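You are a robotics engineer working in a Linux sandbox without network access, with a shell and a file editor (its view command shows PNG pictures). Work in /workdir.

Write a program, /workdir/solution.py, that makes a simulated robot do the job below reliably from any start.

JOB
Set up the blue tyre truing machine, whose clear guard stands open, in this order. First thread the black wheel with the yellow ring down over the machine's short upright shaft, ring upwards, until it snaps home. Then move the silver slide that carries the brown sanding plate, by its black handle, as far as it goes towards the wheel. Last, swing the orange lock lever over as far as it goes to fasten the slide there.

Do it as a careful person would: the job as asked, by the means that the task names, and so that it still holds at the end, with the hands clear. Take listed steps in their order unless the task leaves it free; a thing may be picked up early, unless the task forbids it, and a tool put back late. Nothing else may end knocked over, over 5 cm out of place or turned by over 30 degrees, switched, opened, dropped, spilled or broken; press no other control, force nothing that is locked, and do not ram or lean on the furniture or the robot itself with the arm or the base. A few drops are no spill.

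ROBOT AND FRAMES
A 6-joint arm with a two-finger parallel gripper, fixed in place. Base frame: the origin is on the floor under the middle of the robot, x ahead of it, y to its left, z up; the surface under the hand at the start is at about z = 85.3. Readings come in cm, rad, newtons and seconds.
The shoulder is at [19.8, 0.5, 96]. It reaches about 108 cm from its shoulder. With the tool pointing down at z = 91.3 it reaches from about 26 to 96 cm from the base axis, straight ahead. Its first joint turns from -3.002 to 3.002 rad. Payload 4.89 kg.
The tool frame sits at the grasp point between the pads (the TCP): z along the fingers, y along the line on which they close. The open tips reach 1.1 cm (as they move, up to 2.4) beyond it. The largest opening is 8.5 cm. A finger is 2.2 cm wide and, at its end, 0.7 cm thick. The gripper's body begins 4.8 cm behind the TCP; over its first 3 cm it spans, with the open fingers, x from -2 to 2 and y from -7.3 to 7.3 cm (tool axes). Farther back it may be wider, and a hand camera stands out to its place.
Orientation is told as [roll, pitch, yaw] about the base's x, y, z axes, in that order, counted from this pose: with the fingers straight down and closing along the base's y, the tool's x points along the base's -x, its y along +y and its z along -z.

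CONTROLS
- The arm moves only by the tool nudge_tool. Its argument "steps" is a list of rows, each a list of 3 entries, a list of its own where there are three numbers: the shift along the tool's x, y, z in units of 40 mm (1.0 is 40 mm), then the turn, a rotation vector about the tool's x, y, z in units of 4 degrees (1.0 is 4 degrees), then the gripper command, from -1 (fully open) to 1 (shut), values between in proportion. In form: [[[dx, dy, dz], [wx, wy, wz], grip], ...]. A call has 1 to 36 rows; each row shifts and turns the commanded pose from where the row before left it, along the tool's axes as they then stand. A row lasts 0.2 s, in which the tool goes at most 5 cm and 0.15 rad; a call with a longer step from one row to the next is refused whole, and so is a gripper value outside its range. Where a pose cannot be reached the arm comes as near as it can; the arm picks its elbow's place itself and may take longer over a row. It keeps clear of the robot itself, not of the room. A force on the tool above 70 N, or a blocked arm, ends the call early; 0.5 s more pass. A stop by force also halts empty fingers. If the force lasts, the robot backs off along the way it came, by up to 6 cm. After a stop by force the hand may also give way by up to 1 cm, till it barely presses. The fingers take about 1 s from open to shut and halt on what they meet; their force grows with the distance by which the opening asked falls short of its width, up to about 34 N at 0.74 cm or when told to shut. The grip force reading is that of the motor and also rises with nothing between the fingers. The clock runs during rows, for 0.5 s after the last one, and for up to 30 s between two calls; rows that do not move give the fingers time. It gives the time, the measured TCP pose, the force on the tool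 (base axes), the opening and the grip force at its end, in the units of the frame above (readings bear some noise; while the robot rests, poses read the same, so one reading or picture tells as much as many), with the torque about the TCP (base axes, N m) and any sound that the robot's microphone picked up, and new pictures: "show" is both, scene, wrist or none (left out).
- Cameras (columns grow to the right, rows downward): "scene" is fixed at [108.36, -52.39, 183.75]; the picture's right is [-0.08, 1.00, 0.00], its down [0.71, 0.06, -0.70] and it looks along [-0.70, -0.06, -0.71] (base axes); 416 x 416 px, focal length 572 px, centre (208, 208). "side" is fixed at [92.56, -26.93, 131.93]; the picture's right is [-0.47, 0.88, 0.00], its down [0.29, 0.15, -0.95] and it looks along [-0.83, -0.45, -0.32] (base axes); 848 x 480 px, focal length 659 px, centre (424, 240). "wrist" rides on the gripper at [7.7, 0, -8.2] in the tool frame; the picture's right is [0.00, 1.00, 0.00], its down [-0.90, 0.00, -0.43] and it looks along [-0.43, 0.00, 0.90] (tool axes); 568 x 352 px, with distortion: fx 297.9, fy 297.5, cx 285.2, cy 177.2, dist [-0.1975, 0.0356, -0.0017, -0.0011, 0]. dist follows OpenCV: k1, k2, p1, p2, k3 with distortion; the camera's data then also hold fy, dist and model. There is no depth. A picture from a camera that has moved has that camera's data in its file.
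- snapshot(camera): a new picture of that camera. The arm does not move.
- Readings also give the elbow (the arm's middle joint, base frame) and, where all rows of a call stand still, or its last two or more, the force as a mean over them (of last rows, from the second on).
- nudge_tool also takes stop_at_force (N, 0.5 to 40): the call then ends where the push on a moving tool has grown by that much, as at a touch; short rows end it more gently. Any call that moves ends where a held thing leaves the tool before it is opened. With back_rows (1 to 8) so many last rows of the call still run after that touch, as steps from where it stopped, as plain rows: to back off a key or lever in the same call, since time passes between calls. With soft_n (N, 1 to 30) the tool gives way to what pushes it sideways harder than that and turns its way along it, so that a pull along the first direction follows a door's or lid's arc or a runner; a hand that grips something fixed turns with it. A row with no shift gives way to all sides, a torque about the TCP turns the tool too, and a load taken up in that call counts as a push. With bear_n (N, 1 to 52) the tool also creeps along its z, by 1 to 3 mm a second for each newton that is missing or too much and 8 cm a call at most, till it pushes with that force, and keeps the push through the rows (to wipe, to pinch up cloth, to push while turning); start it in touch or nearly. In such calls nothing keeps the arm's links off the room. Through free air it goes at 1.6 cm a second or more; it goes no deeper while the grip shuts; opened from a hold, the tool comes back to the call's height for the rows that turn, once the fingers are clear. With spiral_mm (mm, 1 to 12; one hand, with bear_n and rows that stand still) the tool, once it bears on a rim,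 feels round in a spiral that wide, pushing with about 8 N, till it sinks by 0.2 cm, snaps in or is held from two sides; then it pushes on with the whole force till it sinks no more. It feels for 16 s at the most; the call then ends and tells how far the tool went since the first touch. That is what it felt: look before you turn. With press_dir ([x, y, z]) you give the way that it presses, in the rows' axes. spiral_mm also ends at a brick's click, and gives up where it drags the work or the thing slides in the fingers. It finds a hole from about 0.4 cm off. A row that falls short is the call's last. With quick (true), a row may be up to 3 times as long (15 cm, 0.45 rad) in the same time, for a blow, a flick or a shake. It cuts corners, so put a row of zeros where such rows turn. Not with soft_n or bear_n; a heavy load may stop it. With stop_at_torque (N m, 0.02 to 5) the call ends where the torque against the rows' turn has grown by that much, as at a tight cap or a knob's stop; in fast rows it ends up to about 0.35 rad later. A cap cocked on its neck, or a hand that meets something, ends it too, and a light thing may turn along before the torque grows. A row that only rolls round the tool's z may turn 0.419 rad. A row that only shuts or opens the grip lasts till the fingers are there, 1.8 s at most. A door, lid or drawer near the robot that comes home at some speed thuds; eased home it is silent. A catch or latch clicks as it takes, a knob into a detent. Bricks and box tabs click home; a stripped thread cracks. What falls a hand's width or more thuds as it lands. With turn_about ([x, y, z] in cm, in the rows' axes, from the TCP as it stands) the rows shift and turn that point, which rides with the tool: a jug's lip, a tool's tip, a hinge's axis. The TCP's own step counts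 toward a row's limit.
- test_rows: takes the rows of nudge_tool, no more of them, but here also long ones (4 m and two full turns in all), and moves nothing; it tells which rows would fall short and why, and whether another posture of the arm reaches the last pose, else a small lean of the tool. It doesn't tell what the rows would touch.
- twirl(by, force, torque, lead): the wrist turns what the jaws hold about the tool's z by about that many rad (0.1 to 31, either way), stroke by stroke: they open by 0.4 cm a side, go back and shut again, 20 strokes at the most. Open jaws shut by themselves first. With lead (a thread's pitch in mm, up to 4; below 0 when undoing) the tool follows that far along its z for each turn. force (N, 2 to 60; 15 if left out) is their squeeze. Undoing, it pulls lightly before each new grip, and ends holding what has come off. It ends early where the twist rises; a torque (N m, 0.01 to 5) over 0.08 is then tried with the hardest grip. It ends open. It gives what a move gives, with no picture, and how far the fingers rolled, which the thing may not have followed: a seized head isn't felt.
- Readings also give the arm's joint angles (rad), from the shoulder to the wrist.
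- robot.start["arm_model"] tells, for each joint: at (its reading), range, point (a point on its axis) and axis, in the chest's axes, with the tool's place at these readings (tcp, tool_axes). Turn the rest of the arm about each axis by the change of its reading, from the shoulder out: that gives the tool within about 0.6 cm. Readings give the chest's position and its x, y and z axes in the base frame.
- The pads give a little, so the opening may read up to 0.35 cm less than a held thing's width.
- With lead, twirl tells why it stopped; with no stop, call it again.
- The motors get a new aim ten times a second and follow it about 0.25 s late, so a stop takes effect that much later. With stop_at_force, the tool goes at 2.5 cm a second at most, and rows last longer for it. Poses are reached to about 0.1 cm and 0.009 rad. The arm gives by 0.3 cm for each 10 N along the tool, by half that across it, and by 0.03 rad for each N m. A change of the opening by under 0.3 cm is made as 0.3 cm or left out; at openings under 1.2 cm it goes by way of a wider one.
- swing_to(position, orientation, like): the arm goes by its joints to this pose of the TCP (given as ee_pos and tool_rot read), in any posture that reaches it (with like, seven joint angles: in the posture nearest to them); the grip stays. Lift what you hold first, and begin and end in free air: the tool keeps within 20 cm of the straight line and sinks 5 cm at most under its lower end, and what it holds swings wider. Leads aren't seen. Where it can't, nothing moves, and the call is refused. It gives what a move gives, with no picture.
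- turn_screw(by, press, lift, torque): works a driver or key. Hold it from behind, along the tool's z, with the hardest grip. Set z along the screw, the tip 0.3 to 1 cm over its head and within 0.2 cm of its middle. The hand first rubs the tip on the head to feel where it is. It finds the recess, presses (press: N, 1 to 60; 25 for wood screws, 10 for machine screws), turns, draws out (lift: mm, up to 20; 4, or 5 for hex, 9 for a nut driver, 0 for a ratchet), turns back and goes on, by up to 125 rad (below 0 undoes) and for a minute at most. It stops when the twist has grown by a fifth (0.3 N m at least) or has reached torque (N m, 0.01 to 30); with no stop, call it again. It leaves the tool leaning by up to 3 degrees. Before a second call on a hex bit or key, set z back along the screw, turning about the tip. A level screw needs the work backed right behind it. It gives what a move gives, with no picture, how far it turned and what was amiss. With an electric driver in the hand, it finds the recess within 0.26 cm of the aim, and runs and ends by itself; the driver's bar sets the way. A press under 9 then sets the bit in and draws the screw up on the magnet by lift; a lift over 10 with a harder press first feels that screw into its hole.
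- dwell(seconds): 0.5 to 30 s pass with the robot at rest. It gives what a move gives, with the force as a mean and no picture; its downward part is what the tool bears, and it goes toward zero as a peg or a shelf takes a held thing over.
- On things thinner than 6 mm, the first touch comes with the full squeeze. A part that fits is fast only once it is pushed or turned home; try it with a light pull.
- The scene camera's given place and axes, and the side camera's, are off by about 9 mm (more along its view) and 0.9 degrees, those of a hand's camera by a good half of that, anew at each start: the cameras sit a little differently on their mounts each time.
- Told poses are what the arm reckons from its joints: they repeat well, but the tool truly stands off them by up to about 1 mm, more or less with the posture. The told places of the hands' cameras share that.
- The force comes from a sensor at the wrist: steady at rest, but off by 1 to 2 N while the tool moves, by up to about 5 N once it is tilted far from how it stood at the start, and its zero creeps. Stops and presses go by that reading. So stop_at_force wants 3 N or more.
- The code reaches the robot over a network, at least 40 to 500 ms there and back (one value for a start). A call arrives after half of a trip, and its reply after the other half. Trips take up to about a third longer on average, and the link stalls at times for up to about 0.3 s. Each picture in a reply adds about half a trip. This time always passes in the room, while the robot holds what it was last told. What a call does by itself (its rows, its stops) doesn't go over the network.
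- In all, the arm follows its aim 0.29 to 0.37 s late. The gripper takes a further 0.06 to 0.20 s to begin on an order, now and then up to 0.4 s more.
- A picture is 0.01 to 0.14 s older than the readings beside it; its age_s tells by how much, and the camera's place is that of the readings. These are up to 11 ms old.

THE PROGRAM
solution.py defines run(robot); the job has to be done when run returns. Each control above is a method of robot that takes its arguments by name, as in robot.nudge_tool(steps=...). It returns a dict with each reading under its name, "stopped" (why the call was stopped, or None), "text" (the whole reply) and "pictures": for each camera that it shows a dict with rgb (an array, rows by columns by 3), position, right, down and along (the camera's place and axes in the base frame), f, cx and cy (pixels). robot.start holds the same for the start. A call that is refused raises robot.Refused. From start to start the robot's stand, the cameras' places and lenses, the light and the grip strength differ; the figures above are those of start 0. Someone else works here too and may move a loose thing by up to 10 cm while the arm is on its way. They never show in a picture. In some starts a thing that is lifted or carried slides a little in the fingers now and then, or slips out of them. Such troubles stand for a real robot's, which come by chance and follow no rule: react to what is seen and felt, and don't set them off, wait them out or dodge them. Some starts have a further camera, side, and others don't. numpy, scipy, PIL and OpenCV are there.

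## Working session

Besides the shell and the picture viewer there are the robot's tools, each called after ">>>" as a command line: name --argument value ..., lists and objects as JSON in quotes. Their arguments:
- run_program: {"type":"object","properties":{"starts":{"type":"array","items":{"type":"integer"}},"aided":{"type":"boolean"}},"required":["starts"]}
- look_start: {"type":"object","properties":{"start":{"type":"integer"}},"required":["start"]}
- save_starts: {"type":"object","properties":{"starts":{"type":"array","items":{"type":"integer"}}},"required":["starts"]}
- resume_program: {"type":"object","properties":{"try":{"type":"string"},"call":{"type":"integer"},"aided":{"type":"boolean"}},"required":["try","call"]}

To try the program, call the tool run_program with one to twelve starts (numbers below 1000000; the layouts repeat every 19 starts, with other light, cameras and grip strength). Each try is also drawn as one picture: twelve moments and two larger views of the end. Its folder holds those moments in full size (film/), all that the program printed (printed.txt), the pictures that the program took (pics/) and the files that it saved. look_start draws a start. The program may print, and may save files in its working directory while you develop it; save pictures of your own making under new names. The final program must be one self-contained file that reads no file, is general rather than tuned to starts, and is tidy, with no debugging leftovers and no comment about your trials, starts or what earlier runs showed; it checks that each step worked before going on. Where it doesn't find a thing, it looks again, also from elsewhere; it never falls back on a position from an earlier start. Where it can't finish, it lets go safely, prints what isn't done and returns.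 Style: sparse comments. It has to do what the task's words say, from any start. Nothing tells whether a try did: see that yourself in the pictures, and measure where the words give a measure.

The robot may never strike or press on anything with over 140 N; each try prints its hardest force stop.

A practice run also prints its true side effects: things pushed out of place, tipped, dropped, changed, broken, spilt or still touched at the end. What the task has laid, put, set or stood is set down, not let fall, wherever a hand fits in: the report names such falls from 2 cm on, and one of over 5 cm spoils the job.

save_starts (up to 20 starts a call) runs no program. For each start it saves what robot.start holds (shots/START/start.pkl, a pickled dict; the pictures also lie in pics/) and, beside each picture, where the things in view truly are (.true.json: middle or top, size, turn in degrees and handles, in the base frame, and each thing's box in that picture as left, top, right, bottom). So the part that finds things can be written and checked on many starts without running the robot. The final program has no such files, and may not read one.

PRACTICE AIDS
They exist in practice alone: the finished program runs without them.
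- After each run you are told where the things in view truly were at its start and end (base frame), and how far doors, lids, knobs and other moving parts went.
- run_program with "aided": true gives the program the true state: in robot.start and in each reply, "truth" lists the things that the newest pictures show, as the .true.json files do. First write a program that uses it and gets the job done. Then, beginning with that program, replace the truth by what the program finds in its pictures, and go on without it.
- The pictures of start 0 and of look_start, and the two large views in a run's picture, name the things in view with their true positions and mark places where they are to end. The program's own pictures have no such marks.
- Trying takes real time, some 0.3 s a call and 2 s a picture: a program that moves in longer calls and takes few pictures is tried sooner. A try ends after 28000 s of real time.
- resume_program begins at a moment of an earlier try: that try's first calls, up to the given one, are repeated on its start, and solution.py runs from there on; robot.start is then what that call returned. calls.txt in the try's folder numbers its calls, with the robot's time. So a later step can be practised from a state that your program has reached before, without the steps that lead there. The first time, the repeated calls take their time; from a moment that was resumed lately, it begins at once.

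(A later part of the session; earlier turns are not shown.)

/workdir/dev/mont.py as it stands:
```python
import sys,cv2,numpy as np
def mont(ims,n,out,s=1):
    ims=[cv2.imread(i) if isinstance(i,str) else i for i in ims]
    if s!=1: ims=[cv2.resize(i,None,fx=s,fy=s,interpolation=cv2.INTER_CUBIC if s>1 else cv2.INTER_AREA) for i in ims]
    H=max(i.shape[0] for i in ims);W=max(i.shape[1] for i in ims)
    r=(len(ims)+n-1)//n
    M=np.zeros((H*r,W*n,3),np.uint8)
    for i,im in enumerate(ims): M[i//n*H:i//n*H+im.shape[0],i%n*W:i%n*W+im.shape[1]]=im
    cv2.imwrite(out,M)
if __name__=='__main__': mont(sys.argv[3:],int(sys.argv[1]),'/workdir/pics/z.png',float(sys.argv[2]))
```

```bash
cd /workdir; ls; ls dev; ls runs; cat dev/p1_head.py dev/p2_view.py dev/p3_coarse.py
```

```text
dev
pics
runs
shots
solution.py
start0
base.py
cal007.pkl
collect.py
geo.py
he003.npy
k1.py
k2.py
lib.py
m1.py
m2.py
m3.py
mont.py
p1_head.py
p2_view.py
p3_coarse.py
p4_wheel.py
p5_arm.py
show.py
t1.py
t2.py
t3.py
t4.py
002_start17
003_start0
004_start0
005_start0
007_start1
007_start11
007_start13
007_start15
007_start17
007_start2
007_start3
007_start4
007_start8
007_start9
"""Set up the tyre truer: wheel onto the shaft, slide up to the wheel, lock lever over.

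Lengths are in cm. The machine's frame has its origin in the middle of the top face,
x along the slide towards the shaft, y towards the display and z up.
"""
import cv2
import numpy as np
from scipy.ndimage import gaussian_filter1d, map_coordinates
from scipy.optimize import least_squares
from scipy.spatial.transform import Rotation

UP = np.array([0.0, 0.0, 1.0])
BENCH_GUESS = 85.3

BOX_HEIGHT = 6.5
SHAFT = np.array([4.5, -2.0, 0.0])
SHAFT_TOP = 3.0
SEATED_TOP = 5.7
HANDLE = np.array([-6.0, -2.0, 0.0])
SLIDE_TRAVEL = 2.6
PIVOT = np.array([-4.2, 0.2, 0.0])
LEVER_HEIGHT = 2.55
LEVER_FREE, LEVER_LOCKED = np.radians(160), np.radians(90)

WHEEL_RADIUS, WHEEL_HEIGHT, RING_RADIUS = 2.15, 3.6, 1.96


class GiveUp(Exception):
    """The job cannot be carried on."""


def unit(v):
    return v / np.linalg.norm(v, axis=-1, keepdims=True)


def turn(vector):
    return cv2.Rodrigues(np.array(vector, float))[0]


def rotvec(matrix):
    return Rotation.from_matrix(matrix).as_rotvec()


def heading(angle):
    angle = np.asarray(angle, float)
    return np.stack([np.cos(angle), np.sin(angle), np.zeros_like(angle)], -1)


def bearing(v):
    return np.arctan2(v[1], v[0])


def wrap(angle):
    return (angle + np.pi) % (2 * np.pi) - np.pi


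def tool_down(side, lean=0.0):
    """Fingers down, camera on that side; a positive lean tips the hand's top to that side."""
    x = heading(side)
    return np.column_stack([x, np.cross(-UP, x), -UP]) @ turn([0, -lean, 0])


# ---------------------------------------------------------------- pictures

class View:
    """A colour-balanced picture with its camera; mount corrects the camera's told pose."""

    def __init__(self, picture, mount=np.zeros(6)):
        rgb = picture["rgb"].astype(np.float32)
        flat = rgb[::3, ::3].reshape(-1, 3)
        top, low = flat.max(1), flat.min(1)
        grey = flat[(top - low < 0.2 * top) & (top > 50) & (top < 245)]
        if len(grey) > 200:
            rgb /= np.median(grey / grey.mean(1, keepdims=True), axis=0)
        self.rgb = rgb
        self.r, self.g, self.b = cv2.split(rgb)
        axes = np.column_stack([picture["right"], picture["down"], picture["along"]])
        self.told_axes = Rotation.from_matrix(axes).as_matrix()
        self.told_eye = np.array(picture["position"], float)
        self.focal = np.array([picture["f"], picture.get("fy", picture["f"])])
        self.centre = np.array([picture["cx"], picture["cy"]])
        self.dist = np.array(picture.get("dist", np.zeros(5)), float)
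        self.remount(mount)

    def remount(self, mount):
        self.eye = self.told_eye + self.told_axes @ mount[:3]
        self.axes = self.told_axes @ turn(mount[3:])

    def project(self, points):
        q = (points - self.eye) @ self.axes
        depth = np.maximum(q[..., 2], 1e-3)
        x, y = q[..., 0] / depth, q[..., 1] / depth
        k1, k2, p1, p2, k3 = self.dist
        rr = np.minimum(x * x + y * y, 3.0)
        radial = 1 + rr * (k1 + rr * (k2 + rr * k3))
        xd = x * radial + 2 * p1 * x * y + p2 * (rr + 2 * x * x)
        yd = y * radial + p1 * (rr + 2 * y * y) + 2 * p2 * x * y
        return np.stack([xd, yd], -1) * self.focal + self.centre

    def inside(self, pixels, margin=2):
        size = np.array(self.r.shape[::-1])
        return ((pixels >= margin) & (pixels <= size - 1 - margin)).all(-1)

    def sample(self, image, points, outside=0.0):
        return self.read(image, self.project(points), outside)

    @staticmethod
    def read(image, pixels, outside=0.0):
        return map_coordinates(image, [pixels[..., 1], pixels[..., 0]], order=1, cval=outside)

    def blue(self):
        return np.clip(((self.b - self.r) / (self.b + self.r + 30) - 0.04) / 0.14, 0, 1)

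    def yellow(self):
        warm = np.minimum(self.r, 1.1 * self.g)
        pure = np.clip((self.g / (self.r + 1) - 0.72) / 0.1, 0, 1)
        return pure * np.clip(((warm - self.b) / (warm + 40) - 0.08) / 0.2, 0, 1)

    def orange(self):
        strong = np.clip(((self.r - self.b) / (self.r + 40) - 0.15) / 0.2, 0, 1)
        hue = (self.g - self.b) / (np.abs(self.r - self.b) + 1)
        return strong * np.clip((0.33 - np.abs(hue - 0.48)) / 0.1, 0, 1)

    def red(self):
        return np.clip(((self.r - np.maximum(self.g, self.b)) / (self.r + 40) - 0.15) / 0.2, 0, 1)

    def dark(self):
        level = np.percentile(self.b[::4, ::4], 70)
        return np.clip((0.45 - self.b / level) / 0.2, 0, 1)


def plane_grid(middle, reach, step):
    ticks = np.arange(-round(reach / step), round(reach / step) + 1) * step
    x, y = np.meshgrid(ticks, ticks)
    return np.stack([x, y, np.zeros_like(x)], -1) + middle


def correlate(image, kernel):
    return cv2.filter2D(image, -1, kernel.astype(np.float32), borderType=cv2.BORDER_CONSTANT)


def share(mask):
    return mask / max(mask.sum(), 1)


# ---------------------------------------------------------------- finding the machine

class Machine:
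    def __init__(self, origin, yaw):
        self.origin, self.yaw = np.array(origin, float), yaw
        self.axes = turn(UP * yaw)
        self.front = yaw + np.pi / 2
        self.bench = self.origin[2] - BOX_HEIGHT

    def world(self, local):
        return np.asarray(local, float) @ self.axes.T + self.origin

    def local(self, world):
        return (world - self.origin) @ self.axes


def spot_machine(view, middle, reach, yaws=np.radians(np.arange(0, 360, 6))):
    """Best match of the top face's colour layout at the height of middle: (score, Machine)."""
    step = 0.5
    grid = plane_grid(middle, reach, step)
    painted = correlate(view.sample(view.blue(), grid), share(np.ones((25, 25)))) > 0.3
    if not painted.any():
        return 0.0, None
    x0, y0, width, height = cv2.boundingRect(cv2.dilate(painted.astype(np.uint8), np.ones((41, 41))))
    grid = grid[y0:y0 + height, x0:x0 + width]
    blue, dark = view.sample(view.blue(), grid), view.sample(view.dark(), grid)
    lever = cv2.dilate(view.sample(view.orange(), grid + UP * LEVER_HEIGHT), np.ones((3, 3)))
    switch = cv2.dilate(view.sample(view.red(), grid + UP), np.ones((3, 3)))
    best = (0.0, None)
    for yaw in yaws:
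        x, y, _ = np.moveaxis(plane_grid(np.zeros(3), 16, step) @ turn(UP * yaw), -1, 0)

        def patch(cx, cy, half_x, half_y):
            return (np.abs(x - cx) < half_x) & (np.abs(y - cy) < half_y)

        top, display = patch(0, 0, 11, 8), patch(-4, 5.2, 4.8, 1.6)
        paint = top & ~display & ~patch(-5, -4, 6.5, 5)
        border = patch(0, 0, 13, 10) & ~top
        score = (correlate(blue, 0.7 * share(paint) - 0.6 * share(display) - 0.4 * share(border))
                 + 0.5 * correlate(dark, share(display) - share(paint))
                 + 0.35 * correlate(lever, share(patch(-6.3, 1.0, 1.2, 0.5)))
                 + 0.25 * correlate(switch, share(patch(8, 6, 0.6, 0.6))))
        peak = np.unravel_index(np.argmax(score), score.shape)
        if score[peak] > best[0]:
            best = (float(score[peak]), Machine(grid[peak], yaw))
    return best


def outline():
    """Edges of the blue paint: points, normals towards the paint, and which are the box's rim."""
    points, normals, rim = [], [], []

    def rectangle(cx, cy, half_x, half_y, z, box=False, corner=0.35):
        for side in np.radians([0, 90, 180, 270]):
            out, along = heading(side), heading(side + np.pi / 2)
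            half = np.array([half_x, half_y, 0])
            length = abs(along) @ half - corner
            for t in np.linspace(-length, length, int(length / (0.35 if box else 0.2)) + 2):
                points.append([cx, cy, z] + out * (abs(out) @ half) + along * t)
                normals.append(-out if box else out)
                rim.append(box)

    rectangle(0.03, 0.02, 10.96, 7.97, -0.15, box=True, corner=0.8)
    rectangle(-3.98, 5.2, 4.82, 1.63, 0.07)
    rectangle(8.0, 5.5, 1.0, 1.3, 0.15)
    for out in heading(np.linspace(0, 2 * np.pi, 30, endpoint=False)):
        points.append(SHAFT + 0.45 * UP + 1.44 * out)
        normals.append(out)
        rim.append(False)
    return np.array(points), np.array(normals), np.array(rim)


OUTLINE = outline()


def find_edges(view, image, points, normals, width):
    """Steepest rise of image along each normal: pixels, pixel normals and steepness."""
    at = view.project(points)
    along = unit(view.project(points + 0.02 * np.cross(normals, UP)) - at + 1e-9)
    across = along[:, ::-1] * [1, -1]
    outward = view.project(points + 0.02 * normals) - at
    across *= np.where((across * outward).sum(1) < 0, -1, 1)[:, None]
    ticks = np.arange(-width - 2, width + 2.1, 0.5)
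    line = at[:, None] + ticks[:, None] * across[:, None]
    profile = np.mean([view.read(image, line + k * along[:, None]) for k in (-1.5, 0, 1.5)], 0)
    slope = gaussian_filter1d(profile, 2.0, axis=1, order=1)
    peak = np.argmax(slope[:, 3:-3], axis=1) + 3
    left, top, right = (slope[np.arange(len(at)), peak + k] for k in (-1, 0, 1))
    shift = 0.25 * (left - right) / np.minimum(left - 2 * top + right, -1e-6)
    sound = view.inside(at, width + 3) & (top >= left) & (top >= right)
    return at + (ticks[peak] + shift)[:, None] * across, across, np.where(sound, top, 0)


def fit_machine(views, machine, mount=None, widths=(9, 5, 3)):
    """Fit the outline to the views, and the camera's mount too where one is given.

    Returns the machine, the mount and for each view the share of edges that agree.
    """
    state = np.r_[machine.origin, machine.yaw, [] if mount is None else mount]
    points, normals, rim = OUTLINE

    def apply(x):
        if mount is not None:
            for view in views:
                view.remount(x[4:])
        return Machine(x[:3], x[3])

    for width in widths:
        machine, found = apply(state), []
        for view in views:
            facing = ((machine.local(view.eye) - points) * normals).sum(1)
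            use = (~rim | (facing > 0.5)) & view.inside(view.project(machine.world(points)), 12)
            at, across, steep = find_edges(view, view.b - view.r, machine.world(points[use]),
                                           normals[use] @ machine.axes.T, width)
            keep = steep > 2.0
            found.append((points[use][keep], at[keep], across[keep], max(use.sum(), 60)))
        if min(len(f[0]) for f in found) < 20:
            return machine, mount, np.zeros(len(views))

        def misses(x):
            trial = apply(x)
            return [((view.project(trial.world(p)) - at) * across).sum(1)
                    for view, (p, at, across, _) in zip(views, found)]

        def residuals(x):
            prior = x[4:] / np.repeat([1.5, 0.03], 3) if mount is not None else []
            return np.concatenate(misses(x) + [prior])

        state = least_squares(residuals, state, loss="cauchy", f_scale=width / 5, x_scale="jac").x
    agree = [np.sum(np.abs(miss) < 1.2) / f[3] for miss, f in zip(misses(state), found)]
    return apply(state), state[4:], np.array(agree)
```

```bash
cd /workdir; cat dev/p4_wheel.py dev/p5_arm.py; cat dev/collect.py; cat dev/lib.py; cat dev/t4.py; cat dev/t1.py; cat dev/show.py
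```

```text
# ---------------------------------------------------------------- finding the wheel

def spot_ring(view, middle, reach):
    """Best match of a level yellow ring at the height of middle: (score, centre)."""
    step = 0.2
    grid = plane_grid(middle, reach, step)
    yellow = view.sample(view.yellow(), grid)
    x, y, _ = np.moveaxis(plane_grid(np.zeros(3), 3.4, step), -1, 0)
    radius = np.hypot(x, y)
    band = np.abs(radius - RING_RADIUS) < 0.15
    sector = np.floor(np.arctan2(y, x) / (np.pi / 4)) % 8
    wide = cv2.dilate(yellow, np.ones((3, 3)))
    arcs = np.sort([correlate(wide, share(band & (sector == k))) for k in range(8)], axis=0)
    clutter = correlate(yellow, share(radius < 1.2) + share((radius > 2.7) & (radius < 3.4)))
    score = 0.8 * arcs[1:5].mean(0) + 0.2 * correlate(yellow, share(band)) - 1.5 * clutter
    peak = np.unravel_index(np.argmax(score), score.shape)
    return float(score[peak]), grid[peak]


def circle(centre, axis, radius, count=72):
    a = unit(np.cross(axis, np.eye(3)[np.argmin(np.abs(axis))]))
    angles = np.linspace(0, 2 * np.pi, count, endpoint=False)[:, None]
    return centre + radius * (np.cos(angles) * a + np.sin(angles) * np.cross(axis, a))


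class Wheel:
    """top is the middle of the yellow ring; axis points out of that face."""

    def __init__(self, top, axis, seen=0.0):
        self.top, self.axis, self.seen = top, axis, seen
        self.middle = top - axis * WHEEL_HEIGHT / 2
        self.foot = top - axis * WHEEL_HEIGHT
        self.tilt = np.arccos(np.clip(axis[2], -1, 1))


def fit_ring(views, top, axis=UP, level=False, slack=1.5):
    """Lay the ring on the yellow pixels around top. A level ring keeps its height and axis."""
    data = []
    for view in views:
        yellow = view.yellow()
        rows, columns = np.nonzero(yellow > 0.5)
        pixels = np.column_stack([columns, rows]).astype(float)
        scale = view.focal[0] / np.linalg.norm(top - view.eye)
        pixels = pixels[np.linalg.norm(pixels - view.project(top), axis=1)
                        < (RING_RADIUS + slack) * scale]
        if len(pixels) > 25:
            data.append((view, yellow, pixels[::len(pixels) // 500 + 1], scale))
    if not data:
        return Wheel(top, axis)
    across = np.linalg.svd(axis[None])[2][1:]

    def pose(x):
        if level:
            return top + np.r_[x, 0], axis
        return top + x[:3], turn(x[3:] @ across) @ axis

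    def misses(x):
        out = []
        for view, _, pixels, scale in data:
            ring = view.project(circle(*pose(x), RING_RADIUS, 120))
            normal = unit(np.roll(ring, 1, 0) - np.roll(ring, -1, 0) + 1e-9)[:, ::-1] * [1, -1]
            gaps = pixels[:, None] - ring
            nearest = np.argmin((gaps ** 2).sum(-1), axis=1)
            gap, normal = gaps[np.arange(len(pixels)), nearest], normal[nearest]
            off = (gap * normal).sum(1)
            beyond = np.sqrt(np.maximum((gap ** 2).sum(1) - off ** 2 - 9, 0))
            out.append(np.sign(off) * np.hypot(off, beyond) / scale)
        return np.concatenate(out)

    state = np.zeros(2 if level else 5)
    for spread in (0.6, 0.2):
        state = least_squares(misses, state, loss="cauchy", f_scale=spread, max_nfev=40).x
    ring = circle(*pose(state), RING_RADIUS)
    seen = max(np.mean(view.sample(yellow, ring) > 0.3) for view, yellow, _, _ in data)
    return Wheel(*pose(state), seen * np.mean(np.abs(misses(state)) < 0.3))


# ---------------------------------------------------------------- the arm

class Kinematics:
    def __init__(self, start):
        model = start["arm_model"]
        chest, axes = np.array(start["chest position"]), np.array(start["chest axes"])
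        self.zero = np.array(model["at"])
        self.points = np.array(model["point"]) @ axes + chest
        self.axes = np.array(model["axis"]) @ axes
        self.tcp = np.array(model["tcp"]) @ axes + chest
        self.tool = Rotation.from_matrix((np.array(model["tool_axes"]) @ axes).T).as_matrix()
        self.limits = np.array(model["range"])
        self.base = self.points[0]

    def forward(self, joints):
        rot, shift, points, axes = np.eye(3), np.zeros(3), [], []
        for point, axis, angle in zip(self.points, self.axes, joints - self.zero):
            points.append(rot @ point + shift)
            axes.append(rot @ axis)
            step = turn(axis * angle)
            shift, rot = shift + rot @ (point - step @ point), rot @ step
        p, axes = rot @ self.tcp + shift, np.array(axes)
        return p, rot @ self.tool, np.hstack([np.cross(axes, p - points), 30 * axes]).T

    def solve(self, p, rot):
        """Joint angles in the usual elbow-up posture, or None where the pose is out of reach."""
        first = bearing(p - self.base) - 0.2
        joints = np.array([first, 0.4, 0, 1.2, 1.6, np.pi / 2, first - bearing(-rot[:, 0])])
        for _ in range(40):
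            now, now_rot, jacobian = self.forward(joints)
            error = np.r_[p - now, 30 * rotvec(rot @ now_rot.T)]
            if np.linalg.norm(error) < 0.02:
                joints[6] = wrap(joints[6])
                return joints if abs(joints[6]) < self.limits[6, 1] - 0.1 else None
            step = jacobian.T @ np.linalg.solve(jacobian @ jacobian.T + np.eye(6), error)
            joints += step / max(1, np.abs(step).max() / 0.3)
            joints[3] = max(joints[3], 0.22)
        return None


class Arm:
    """Moves in the base frame; aim is the commanded pose, from which the rows count."""

    def __init__(self, robot):
        self.robot, self.kinematics = robot, Kinematics(robot.start)
        self.grip, self.sounds = -1.0, []
        self.note(robot.start)
        self.forget_aim()

    def note(self, reply):
        self.reply = reply
        self.p = np.array(reply["ee_pos"], float)
        self.rot = Rotation.from_euler("xyz", reply["tool_rot"]).as_matrix() @ np.diag([-1, 1, -1])
        self.joints = np.array(reply["joint angles"], float)
        self.force = np.array(reply.get("mean force", reply["contact_force"]), float)
        self.width = reply["gripper_width"]
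        self.stopped = reply["stopped"]
        self.sounds += [line for line in reply["text"].splitlines() if line.startswith("heard")]

    def forget_aim(self):
        self.aim, self.aim_rot = self.p.copy(), self.rot.copy()

    def reaches(self, p, rot):
        return self.kinematics.solve(p, rot) is not None

    def still(self, count):
        return [[[0, 0, 0], [0, 0, 0], self.grip]] * count

    def follow(self, poses, rest=0, **options):
        """Run through the poses, one a row. True where nothing stopped the arm."""
        rows = []
        for p, rot in poses:
            rows.append([(self.aim_rot.T @ (p - self.aim) / 4).tolist(),
                         (np.degrees(rotvec(self.aim_rot.T @ rot)) / 4).tolist(), self.grip])
            self.aim, self.aim_rot = p, rot
        rows += self.still(rest)
        for first in range(0, len(rows), 36):
            self.note(self.robot.nudge_tool(steps=rows[first:first + 36], show="none", **options))
            if self.stopped:
                break
        astray = (np.linalg.norm(self.p - self.aim) > 0.35
                  or np.linalg.norm(rotvec(self.rot.T @ self.aim_rot)) > 0.04)
        if self.stopped or "bear_n" in options or (astray and np.linalg.norm(self.force) < 4):
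            self.forget_aim()
        return not self.stopped

    def line(self, p, rot, step):
        change = self.aim_rot.T @ rot
        twist = np.arctan2(change[1, 0] - change[0, 1], change[0, 0] + change[1, 1])
        swing = rotvec(change @ turn(-twist * UP))
        goal = self.kinematics.solve(p, rot)
        if goal is not None:
            twist += 2 * np.pi * round((goal[6] - self.joints[6] - twist) / (2 * np.pi))
        count = max(np.linalg.norm(p - self.aim) / step, np.hypot(np.linalg.norm(swing), twist) / 0.13)
        ramp = np.linspace(0, 1, int(count) + 2)[1:]
        return [(self.aim + s * (p - self.aim), self.aim_rot @ turn(s * swing) @ turn(s * twist * UP))
                for s in ramp]

    def move(self, p, rot=None, step=3.0, rest=1, **options):
        rot = self.aim_rot if rot is None else rot
        return self.follow(self.line(np.array(p, float), rot, step), rest, **options)

    def settle(self, p, rot=None):
        """Move, and take out what the arm has missed."""
        rot = self.aim_rot if rot is None else rot
        self.move(p, rot)
        for _ in range(3):
            if np.linalg.norm(p - self.p) < 0.04:
                break
            self.move(self.aim + 0.8 * (p - self.p), rot)

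    def open_to(self, width):
        self.grip = float(np.clip(1 - 2 * width / 8.5, -1, 1))
        self.follow([], rest=3)

    def swing(self, joints):
        p, rot, _ = self.kinematics.forward(joints)
        angles = Rotation.from_matrix(rot @ np.diag([-1, 1, -1])).as_euler("xyz")
        self.note(self.robot.swing_to(position=p.tolist(), orientation=angles.tolist(),
                                      like=joints.tolist()))
        self.forget_aim()

    def unfold(self, p, rot):
        """From any other posture, come to the usual one by way of standing upright."""
        usual = self.kinematics.solve(self.p, tool_down(self.joints[0] + np.pi))
        if usual is not None and np.abs(usual - self.joints)[:6].max() < 0.5:
            return
        goal = self.kinematics.solve(p, rot)
        upright = np.array([self.joints[0], 0.05, 0, 0.6, 0.65, np.pi / 2, self.joints[6]])
        for target in (upright, np.r_[goal[0], upright[1:6], goal[6]], goal):
            begin = self.joints.copy()
            count = int(np.abs(target - begin)[:6].max() / 0.8) + 1
            for s in np.linspace(0, 1, count + 1)[1:]:
                self.swing(begin + s * (target - begin))
                if self.stopped:
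                    raise GiveUp("the arm was stopped while unfolding")


import pickle
def run(robot):
    arm=Arm(robot); n=[0]
    def snap(tag):
        r=robot.snapshot(camera='wrist'); pickle.dump((r,arm.reply),open(f'v_{n[0]:02d}_{tag}.pkl','wb')); n[0]+=1
        print(tag,arm.reply['time_s'],arm.p,arm.aim.round(2),arm.joints,arm.stopped)
        return View(r['pictures']['wrist'])
    s,m=spot_machine(View(robot.start['pictures']['scene']),UP*91.8,110)
    s,w=spot_ring(View(robot.start['pictures']['scene']),m.origin-2.9*UP,60)
    p,R=m.world([0,4,24]),tool_down(m.front)
    arm.unfold(p,R)
    arm.move(p,R,rest=2); v=snap('first')
    s,m=spot_machine(v,m.origin,20); m,_,ag=fit_machine([v],m); print(s,m.origin,m.yaw,ag)
    for loc,side,lean in [((-2,2,16),70,20),((0,2,15),0,22),((3,3,16),-75,0),((1,1,15),0,0)]:
        arm.move(m.world(loc),tool_down(m.front+np.radians(side),np.radians(lean)),rest=2); snap('cal')
    out=bearing(w-arm.kinematics.base)
    for back,z,side,lean in [(6,20,0,0),(6,20,70,10),(0,12,0,0),(0,7,0,0)]:
        p=w-back*heading(out)+z*UP; R=tool_down(m.front+np.radians(side),np.radians(lean))
        while not arm.reaches(p,R): p=p-0.5*heading(out)
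        arm.move(p,R,rest=2); snap('wheel')
import pickle,glob,time,sys
from mont import mont
for _f in sorted(glob.glob('/workdir/dev/p[1-5]_*.py')): exec(compile(open(_f).read(),_f,'exec'))
np.set_printoptions(precision=2,suppress=True,linewidth=200)
def loadrun(run): return [(f.split('_')[-1][:-4],)+pickle.load(open(f,'rb')) for f in sorted(glob.glob(run+'/v_*.pkl'))]
def truth(r,name):
    for t in r.get('truth',[]):
        if name in t['name']: return t
TR={0:(24.72,-70.02),1:(31.79,-70.02),2:(28.26,-66.48)}
from lib import *
for run in sorted(glob.glob('../runs/007_start*')):
    D=loadrun(run)
    if not D: continue
    V=[View(r['pictures']['wrist']) for t,r,a in D if t in('first','cal')]
    A=np.array(truth(D[1][1],'arbor')['centre'])
    s,m=spot_machine(V[0],np.r_[A[:2],91.8],20);m,_,ag=fit_machine(V[:1],m)
    m,mo,ag=fit_machine(V,m,np.zeros(6),widths=(18,10,5,3))
    T=np.array(truth(D[-1][1],'yellow')['centre'])+1.8*UP
    o=f'{run[-7:]} {m.world(SHAFT)-np.r_[A[:2],91.8]} {np.degrees(wrap(m.yaw)):.2f}';W=[]
    for t,r,a in D:
        if t=='wheel':
            v=View(r['pictures']['wrist'],mo);W.append(v)
            s,p=spot_ring(v,np.r_[T[:2],m.bench+3.6],14);w=fit_ring([v],p,level=True);f=fit_ring([v],w.top)
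            o+=f'\n     {s:.2f} {w.top-T} {w.seen:.2f} free {f.top-T} {np.degrees(f.tilt):.1f}' if len(W) in(1,4) else ''
    f=fit_ring(W,w.top);print(o,'all',f.top-T,np.degrees(f.tilt).round(1))
D=loadrun('../runs/003_start0')[:8]+[d for i,d in enumerate(loadrun('../runs/005_start0')) if i in(0,1,2)]
V=[View(r['pictures']['wrist']) for t,r,a in D]
m,mo,ag=fit_machine(V,Machine([25,-70.5,91.8],-np.pi/4),np.zeros(6),widths=(18,10,5,3));print(m.world(SHAFT),mo,ag)
for t,r,a in loadrun('../runs/004_start0')[4:]:
    if t!='wrist':continue
    v=View(r['pictures']['wrist'],mo);p=np.array(a['ee_pos']);t0=time.time();f=fit_ring([v],p+.5*UP);t0=time.time()-t0
    m2,_,ag=fit_machine([v],m)
    print(p,f.top-p,f.axis,round(f.seen,2),f.foot-m2.world(SHAFT),ag,round(t0,2))
import pickle,time,json
exec(''.join(open(f).read() for f in ('p1_head.py','p2_view.py','p3_coarse.py')))
np.set_printoptions(precision=1,suppress=True)
for s in range(39):
    d=pickle.load(open(f'../shots/{s}/start.pkl','rb'));o=f'{s:2d} '
    t=time.time()
    for c,p in d['pictures'].items():
        v=View(p);sc,m=spot_machine(v,np.array([0,0,91.8]),110)
        w,q=spot_ring(v,np.r_[30,-68,88.9],50)
        o+=f'|{c[:2]} {sc:.2f} {m.origin[:2]} {np.degrees(wrap(m.yaw)):.0f} w {w:.2f} {q[:2]} '
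    print(o,round(time.time()-t,1))
import sys,pickle,glob,cv2
from mont import mont
run=sys.argv[1]; idx=[int(i) for i in sys.argv[4:]]
fs=sorted(glob.glob(run+'/v_*.pkl')); ims=[]
for i in idx or range(len(fs)):
    d=pickle.load(open(fs[i],'rb'))[0]['pictures']; im=list(d.values())[0]['rgb'][:,:,::-1].copy()
    if im.shape[1]>600: im=im[128:,140:708].copy()
    cv2.putText(im,str(i),(5,25),0,0.8,(0,0,255),2); ims.append(im)
mont(ims,int(sys.argv[2]),'/workdir/pics/z.png',float(sys.argv[3]))
```

View /workdir/start0/pics/000_scene.png

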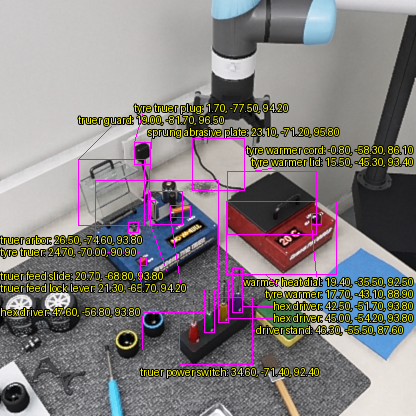

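```bash
cd /workdir; python3 dev/show.py runs/007_start1 3 0.9; ls runs/002_start17 runs/007_start17; cat runs/007_start17/printed.txt; cat runs/002_start17/printed.txt; cat runs/007_start17/calls.txt; sed -i 's/RING_RADIUS = 2.15, 3.6, 1.96/RING_RADIUS = 2.15, 3.6, 1.88/' dev/p1_head.py; cd dev; python3 t4.py
```

```text
runs/002_start17:
pics

runs/007_start17:
film
film.png
pics
printed.txt
solution.py
Traceback (most recent call last):
  File "solution.py", line 446, in run
    arm.unfold(p,R)
    ~~~~~~~~~~^^^^^
  File "solution.py", line 431, in unfold
    self.swing(begin + s * (target - begin))
    ~~~~~~~~~~^^^^^^^^^^^^^^^^^^^^^^^^^^^^^^
  File "solution.py", line 416, in swing
    self.note(self.robot.swing_to(position=p.tolist(), orientation=angles.tolist(),
              ~~~~~~~~~~~~~~~~~~~^^^^^^^^^^^^^^^^^^^^^^^^^^^^^^^^^^^^^^^^^^^^^^^^^^
Refused: it found no way there; nothing moved
_start1 [-0.05 -0.14 -0.11] -44.99
     1.00 [-0.01 -0.14 -0.11] 1.00 free [-0.01 -0.11 -0.02] 1.0
     1.00 [-0.02 -0.19 -0.11] 1.00 free [-0.03 -0.2  -0.14] 1.7 all [-0.04 -0.16 -0.13] 2.6
start11 [ 0.   -0.   -0.01] -44.94
     1.00 [ 0.07  0.   -0.01] 0.96 free [ 0.07  0.01 -0.01] 0.2
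     0.99 [ 0.08 -0.04 -0.01] 1.00 free [ 0.01 -0.09 -0.16] 1.1 all [ 0.09 -0.01  0.01] 0.9
start13 [-0.08 -0.04 -0.04] -44.94
     0.99 [-0.09 -0.07 -0.04] 0.98 free [-0.09 -0.06 -0.02] 0.4
     0.98 [-0.08 -0.13 -0.04] 1.00 free [-0.11 -0.17 -0.13] 1.2 all [-0.07 -0.08  0.02] 1.6
start15 [ 0.    0.09 -0.17] -44.79
     1.00 [-0.03  0.08 -0.17] 0.92 free [-0.02  0.19  0.09] 1.0
     1.00 [-0.04  0.01 -0.17] 1.00 free [-0.04  0.01 -0.17] 1.7 all [-0.03  0.06 -0.14] 2.0
_start2 [-0.11  0.08 -0.12] -45.12
     1.00 [-0.07  0.03 -0.12] 0.99 free [-0.04  0.12  0.12] 1.9
     1.00 [-0.04 -0.   -0.12] 1.00 free [-0.1  -0.06 -0.29] 0.6 all [-0.02  0.05 -0.05] 1.7
_start3 [ 0.02 -0.05 -0.17] -44.79
     1.00 [-0.   -0.05 -0.17] 0.98 free [0.01 0.09 0.27] 2.5
     0.99 [ 0.02 -0.06 -0.17] 1.00 free [ 0.02 -0.07 -0.19] 1.7 all [ 0.01 -0.04 -0.12] 3.5
_start4 [ 0.02 -0.03 -0.1 ] -45.21
     1.00 [-0.02 -0.06 -0.1 ] 0.98 free [-0.01  0.08  0.23] 1.4
     0.97 [ 0.05 -0.07 -0.1 ] 1.00 free [ 0.05 -0.07 -0.1 ] 1.3 all [ 0.03 -0.05 -0.1 ] 2.1
_start8 [ 0.08  0.   -0.01] -44.92
     1.00 [ 0.14  0.02 -0.01] 0.94 free [0.15 0.11 0.24] 1.8
     0.99 [ 0.14 -0.05 -0.01] 1.00 free [ 0.16 -0.03  0.04] 2.6 all [0.16 0.01 0.06] 3.3
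_start9 [ 0.08 -0.13 -0.07] -44.94
     0.99 [ 0.05 -0.12 -0.07] 0.99 free [ 0.07 -0.03  0.16] 0.8
     0.98 [ 0.1  -0.12 -0.07] 1.00 free [ 0.06 -0.16 -0.17] 1.0 all [ 0.07 -0.13 -0.07] 2.0
[ 27.11 -74.21  93.28] [-0.47 -0.46 -1.85  0.01 -0.01  0.  ] [0.87 0.85 0.86 0.84 0.87 0.83 0.84 0.86 0.76 0.76 0.68]
[ 50.9  -72.13  88.39] [0.54 0.33 1.98] [-0.01 -0.01  1.  ] 1.0 [24.35  2.46 -6.51] [0.] 0.16
[ 50.88 -72.08  94.99] [0.53 0.33 1.97] [-0.01  0.01  1.  ] 1.0 [24.34  2.43  0.09] [0.] 0.18
[ 26.44 -74.58 102.97] [0.56 0.29 1.95] [-0.01 -0.    1.  ] 1.0 [-0.1  -0.06  8.05] [0.84] 0.18
[ 26.46 -74.59  99.48] [0.53 0.32 1.93] [-0.01 -0.    1.  ] 1.0 [-0.07 -0.07  4.54] [0.8] 0.19
[ 26.5  -74.62  97.11] [0.49 0.28 1.92] [-0.01 -0.02  1.  ] 1.0 [-0.07 -0.06  2.15] [0.73] 0.15
[ 26.5  -74.62  97.09] [0.51 0.28 1.89] [-0.01 -0.01  1.  ] 1.0 [-0.05 -0.09  2.13] [0.72] 0.19
[ 26.51 -74.62  97.08] [0.52 0.32 1.92] [-0.01 -0.01  1.  ] 1.0 [-0.04 -0.08  2.13] [0.72] 0.2
[ 26.53 -74.57  96.96] [0.52 0.26 1.94] [-0.01 -0.01  1.  ] 1.0 [-0.03 -0.05  2.03] [0.72] 0.2cat: runs/002_start17/printed.txt: No such file or directory
cat: runs/007_start17/calls.txt: No such file or directory
```

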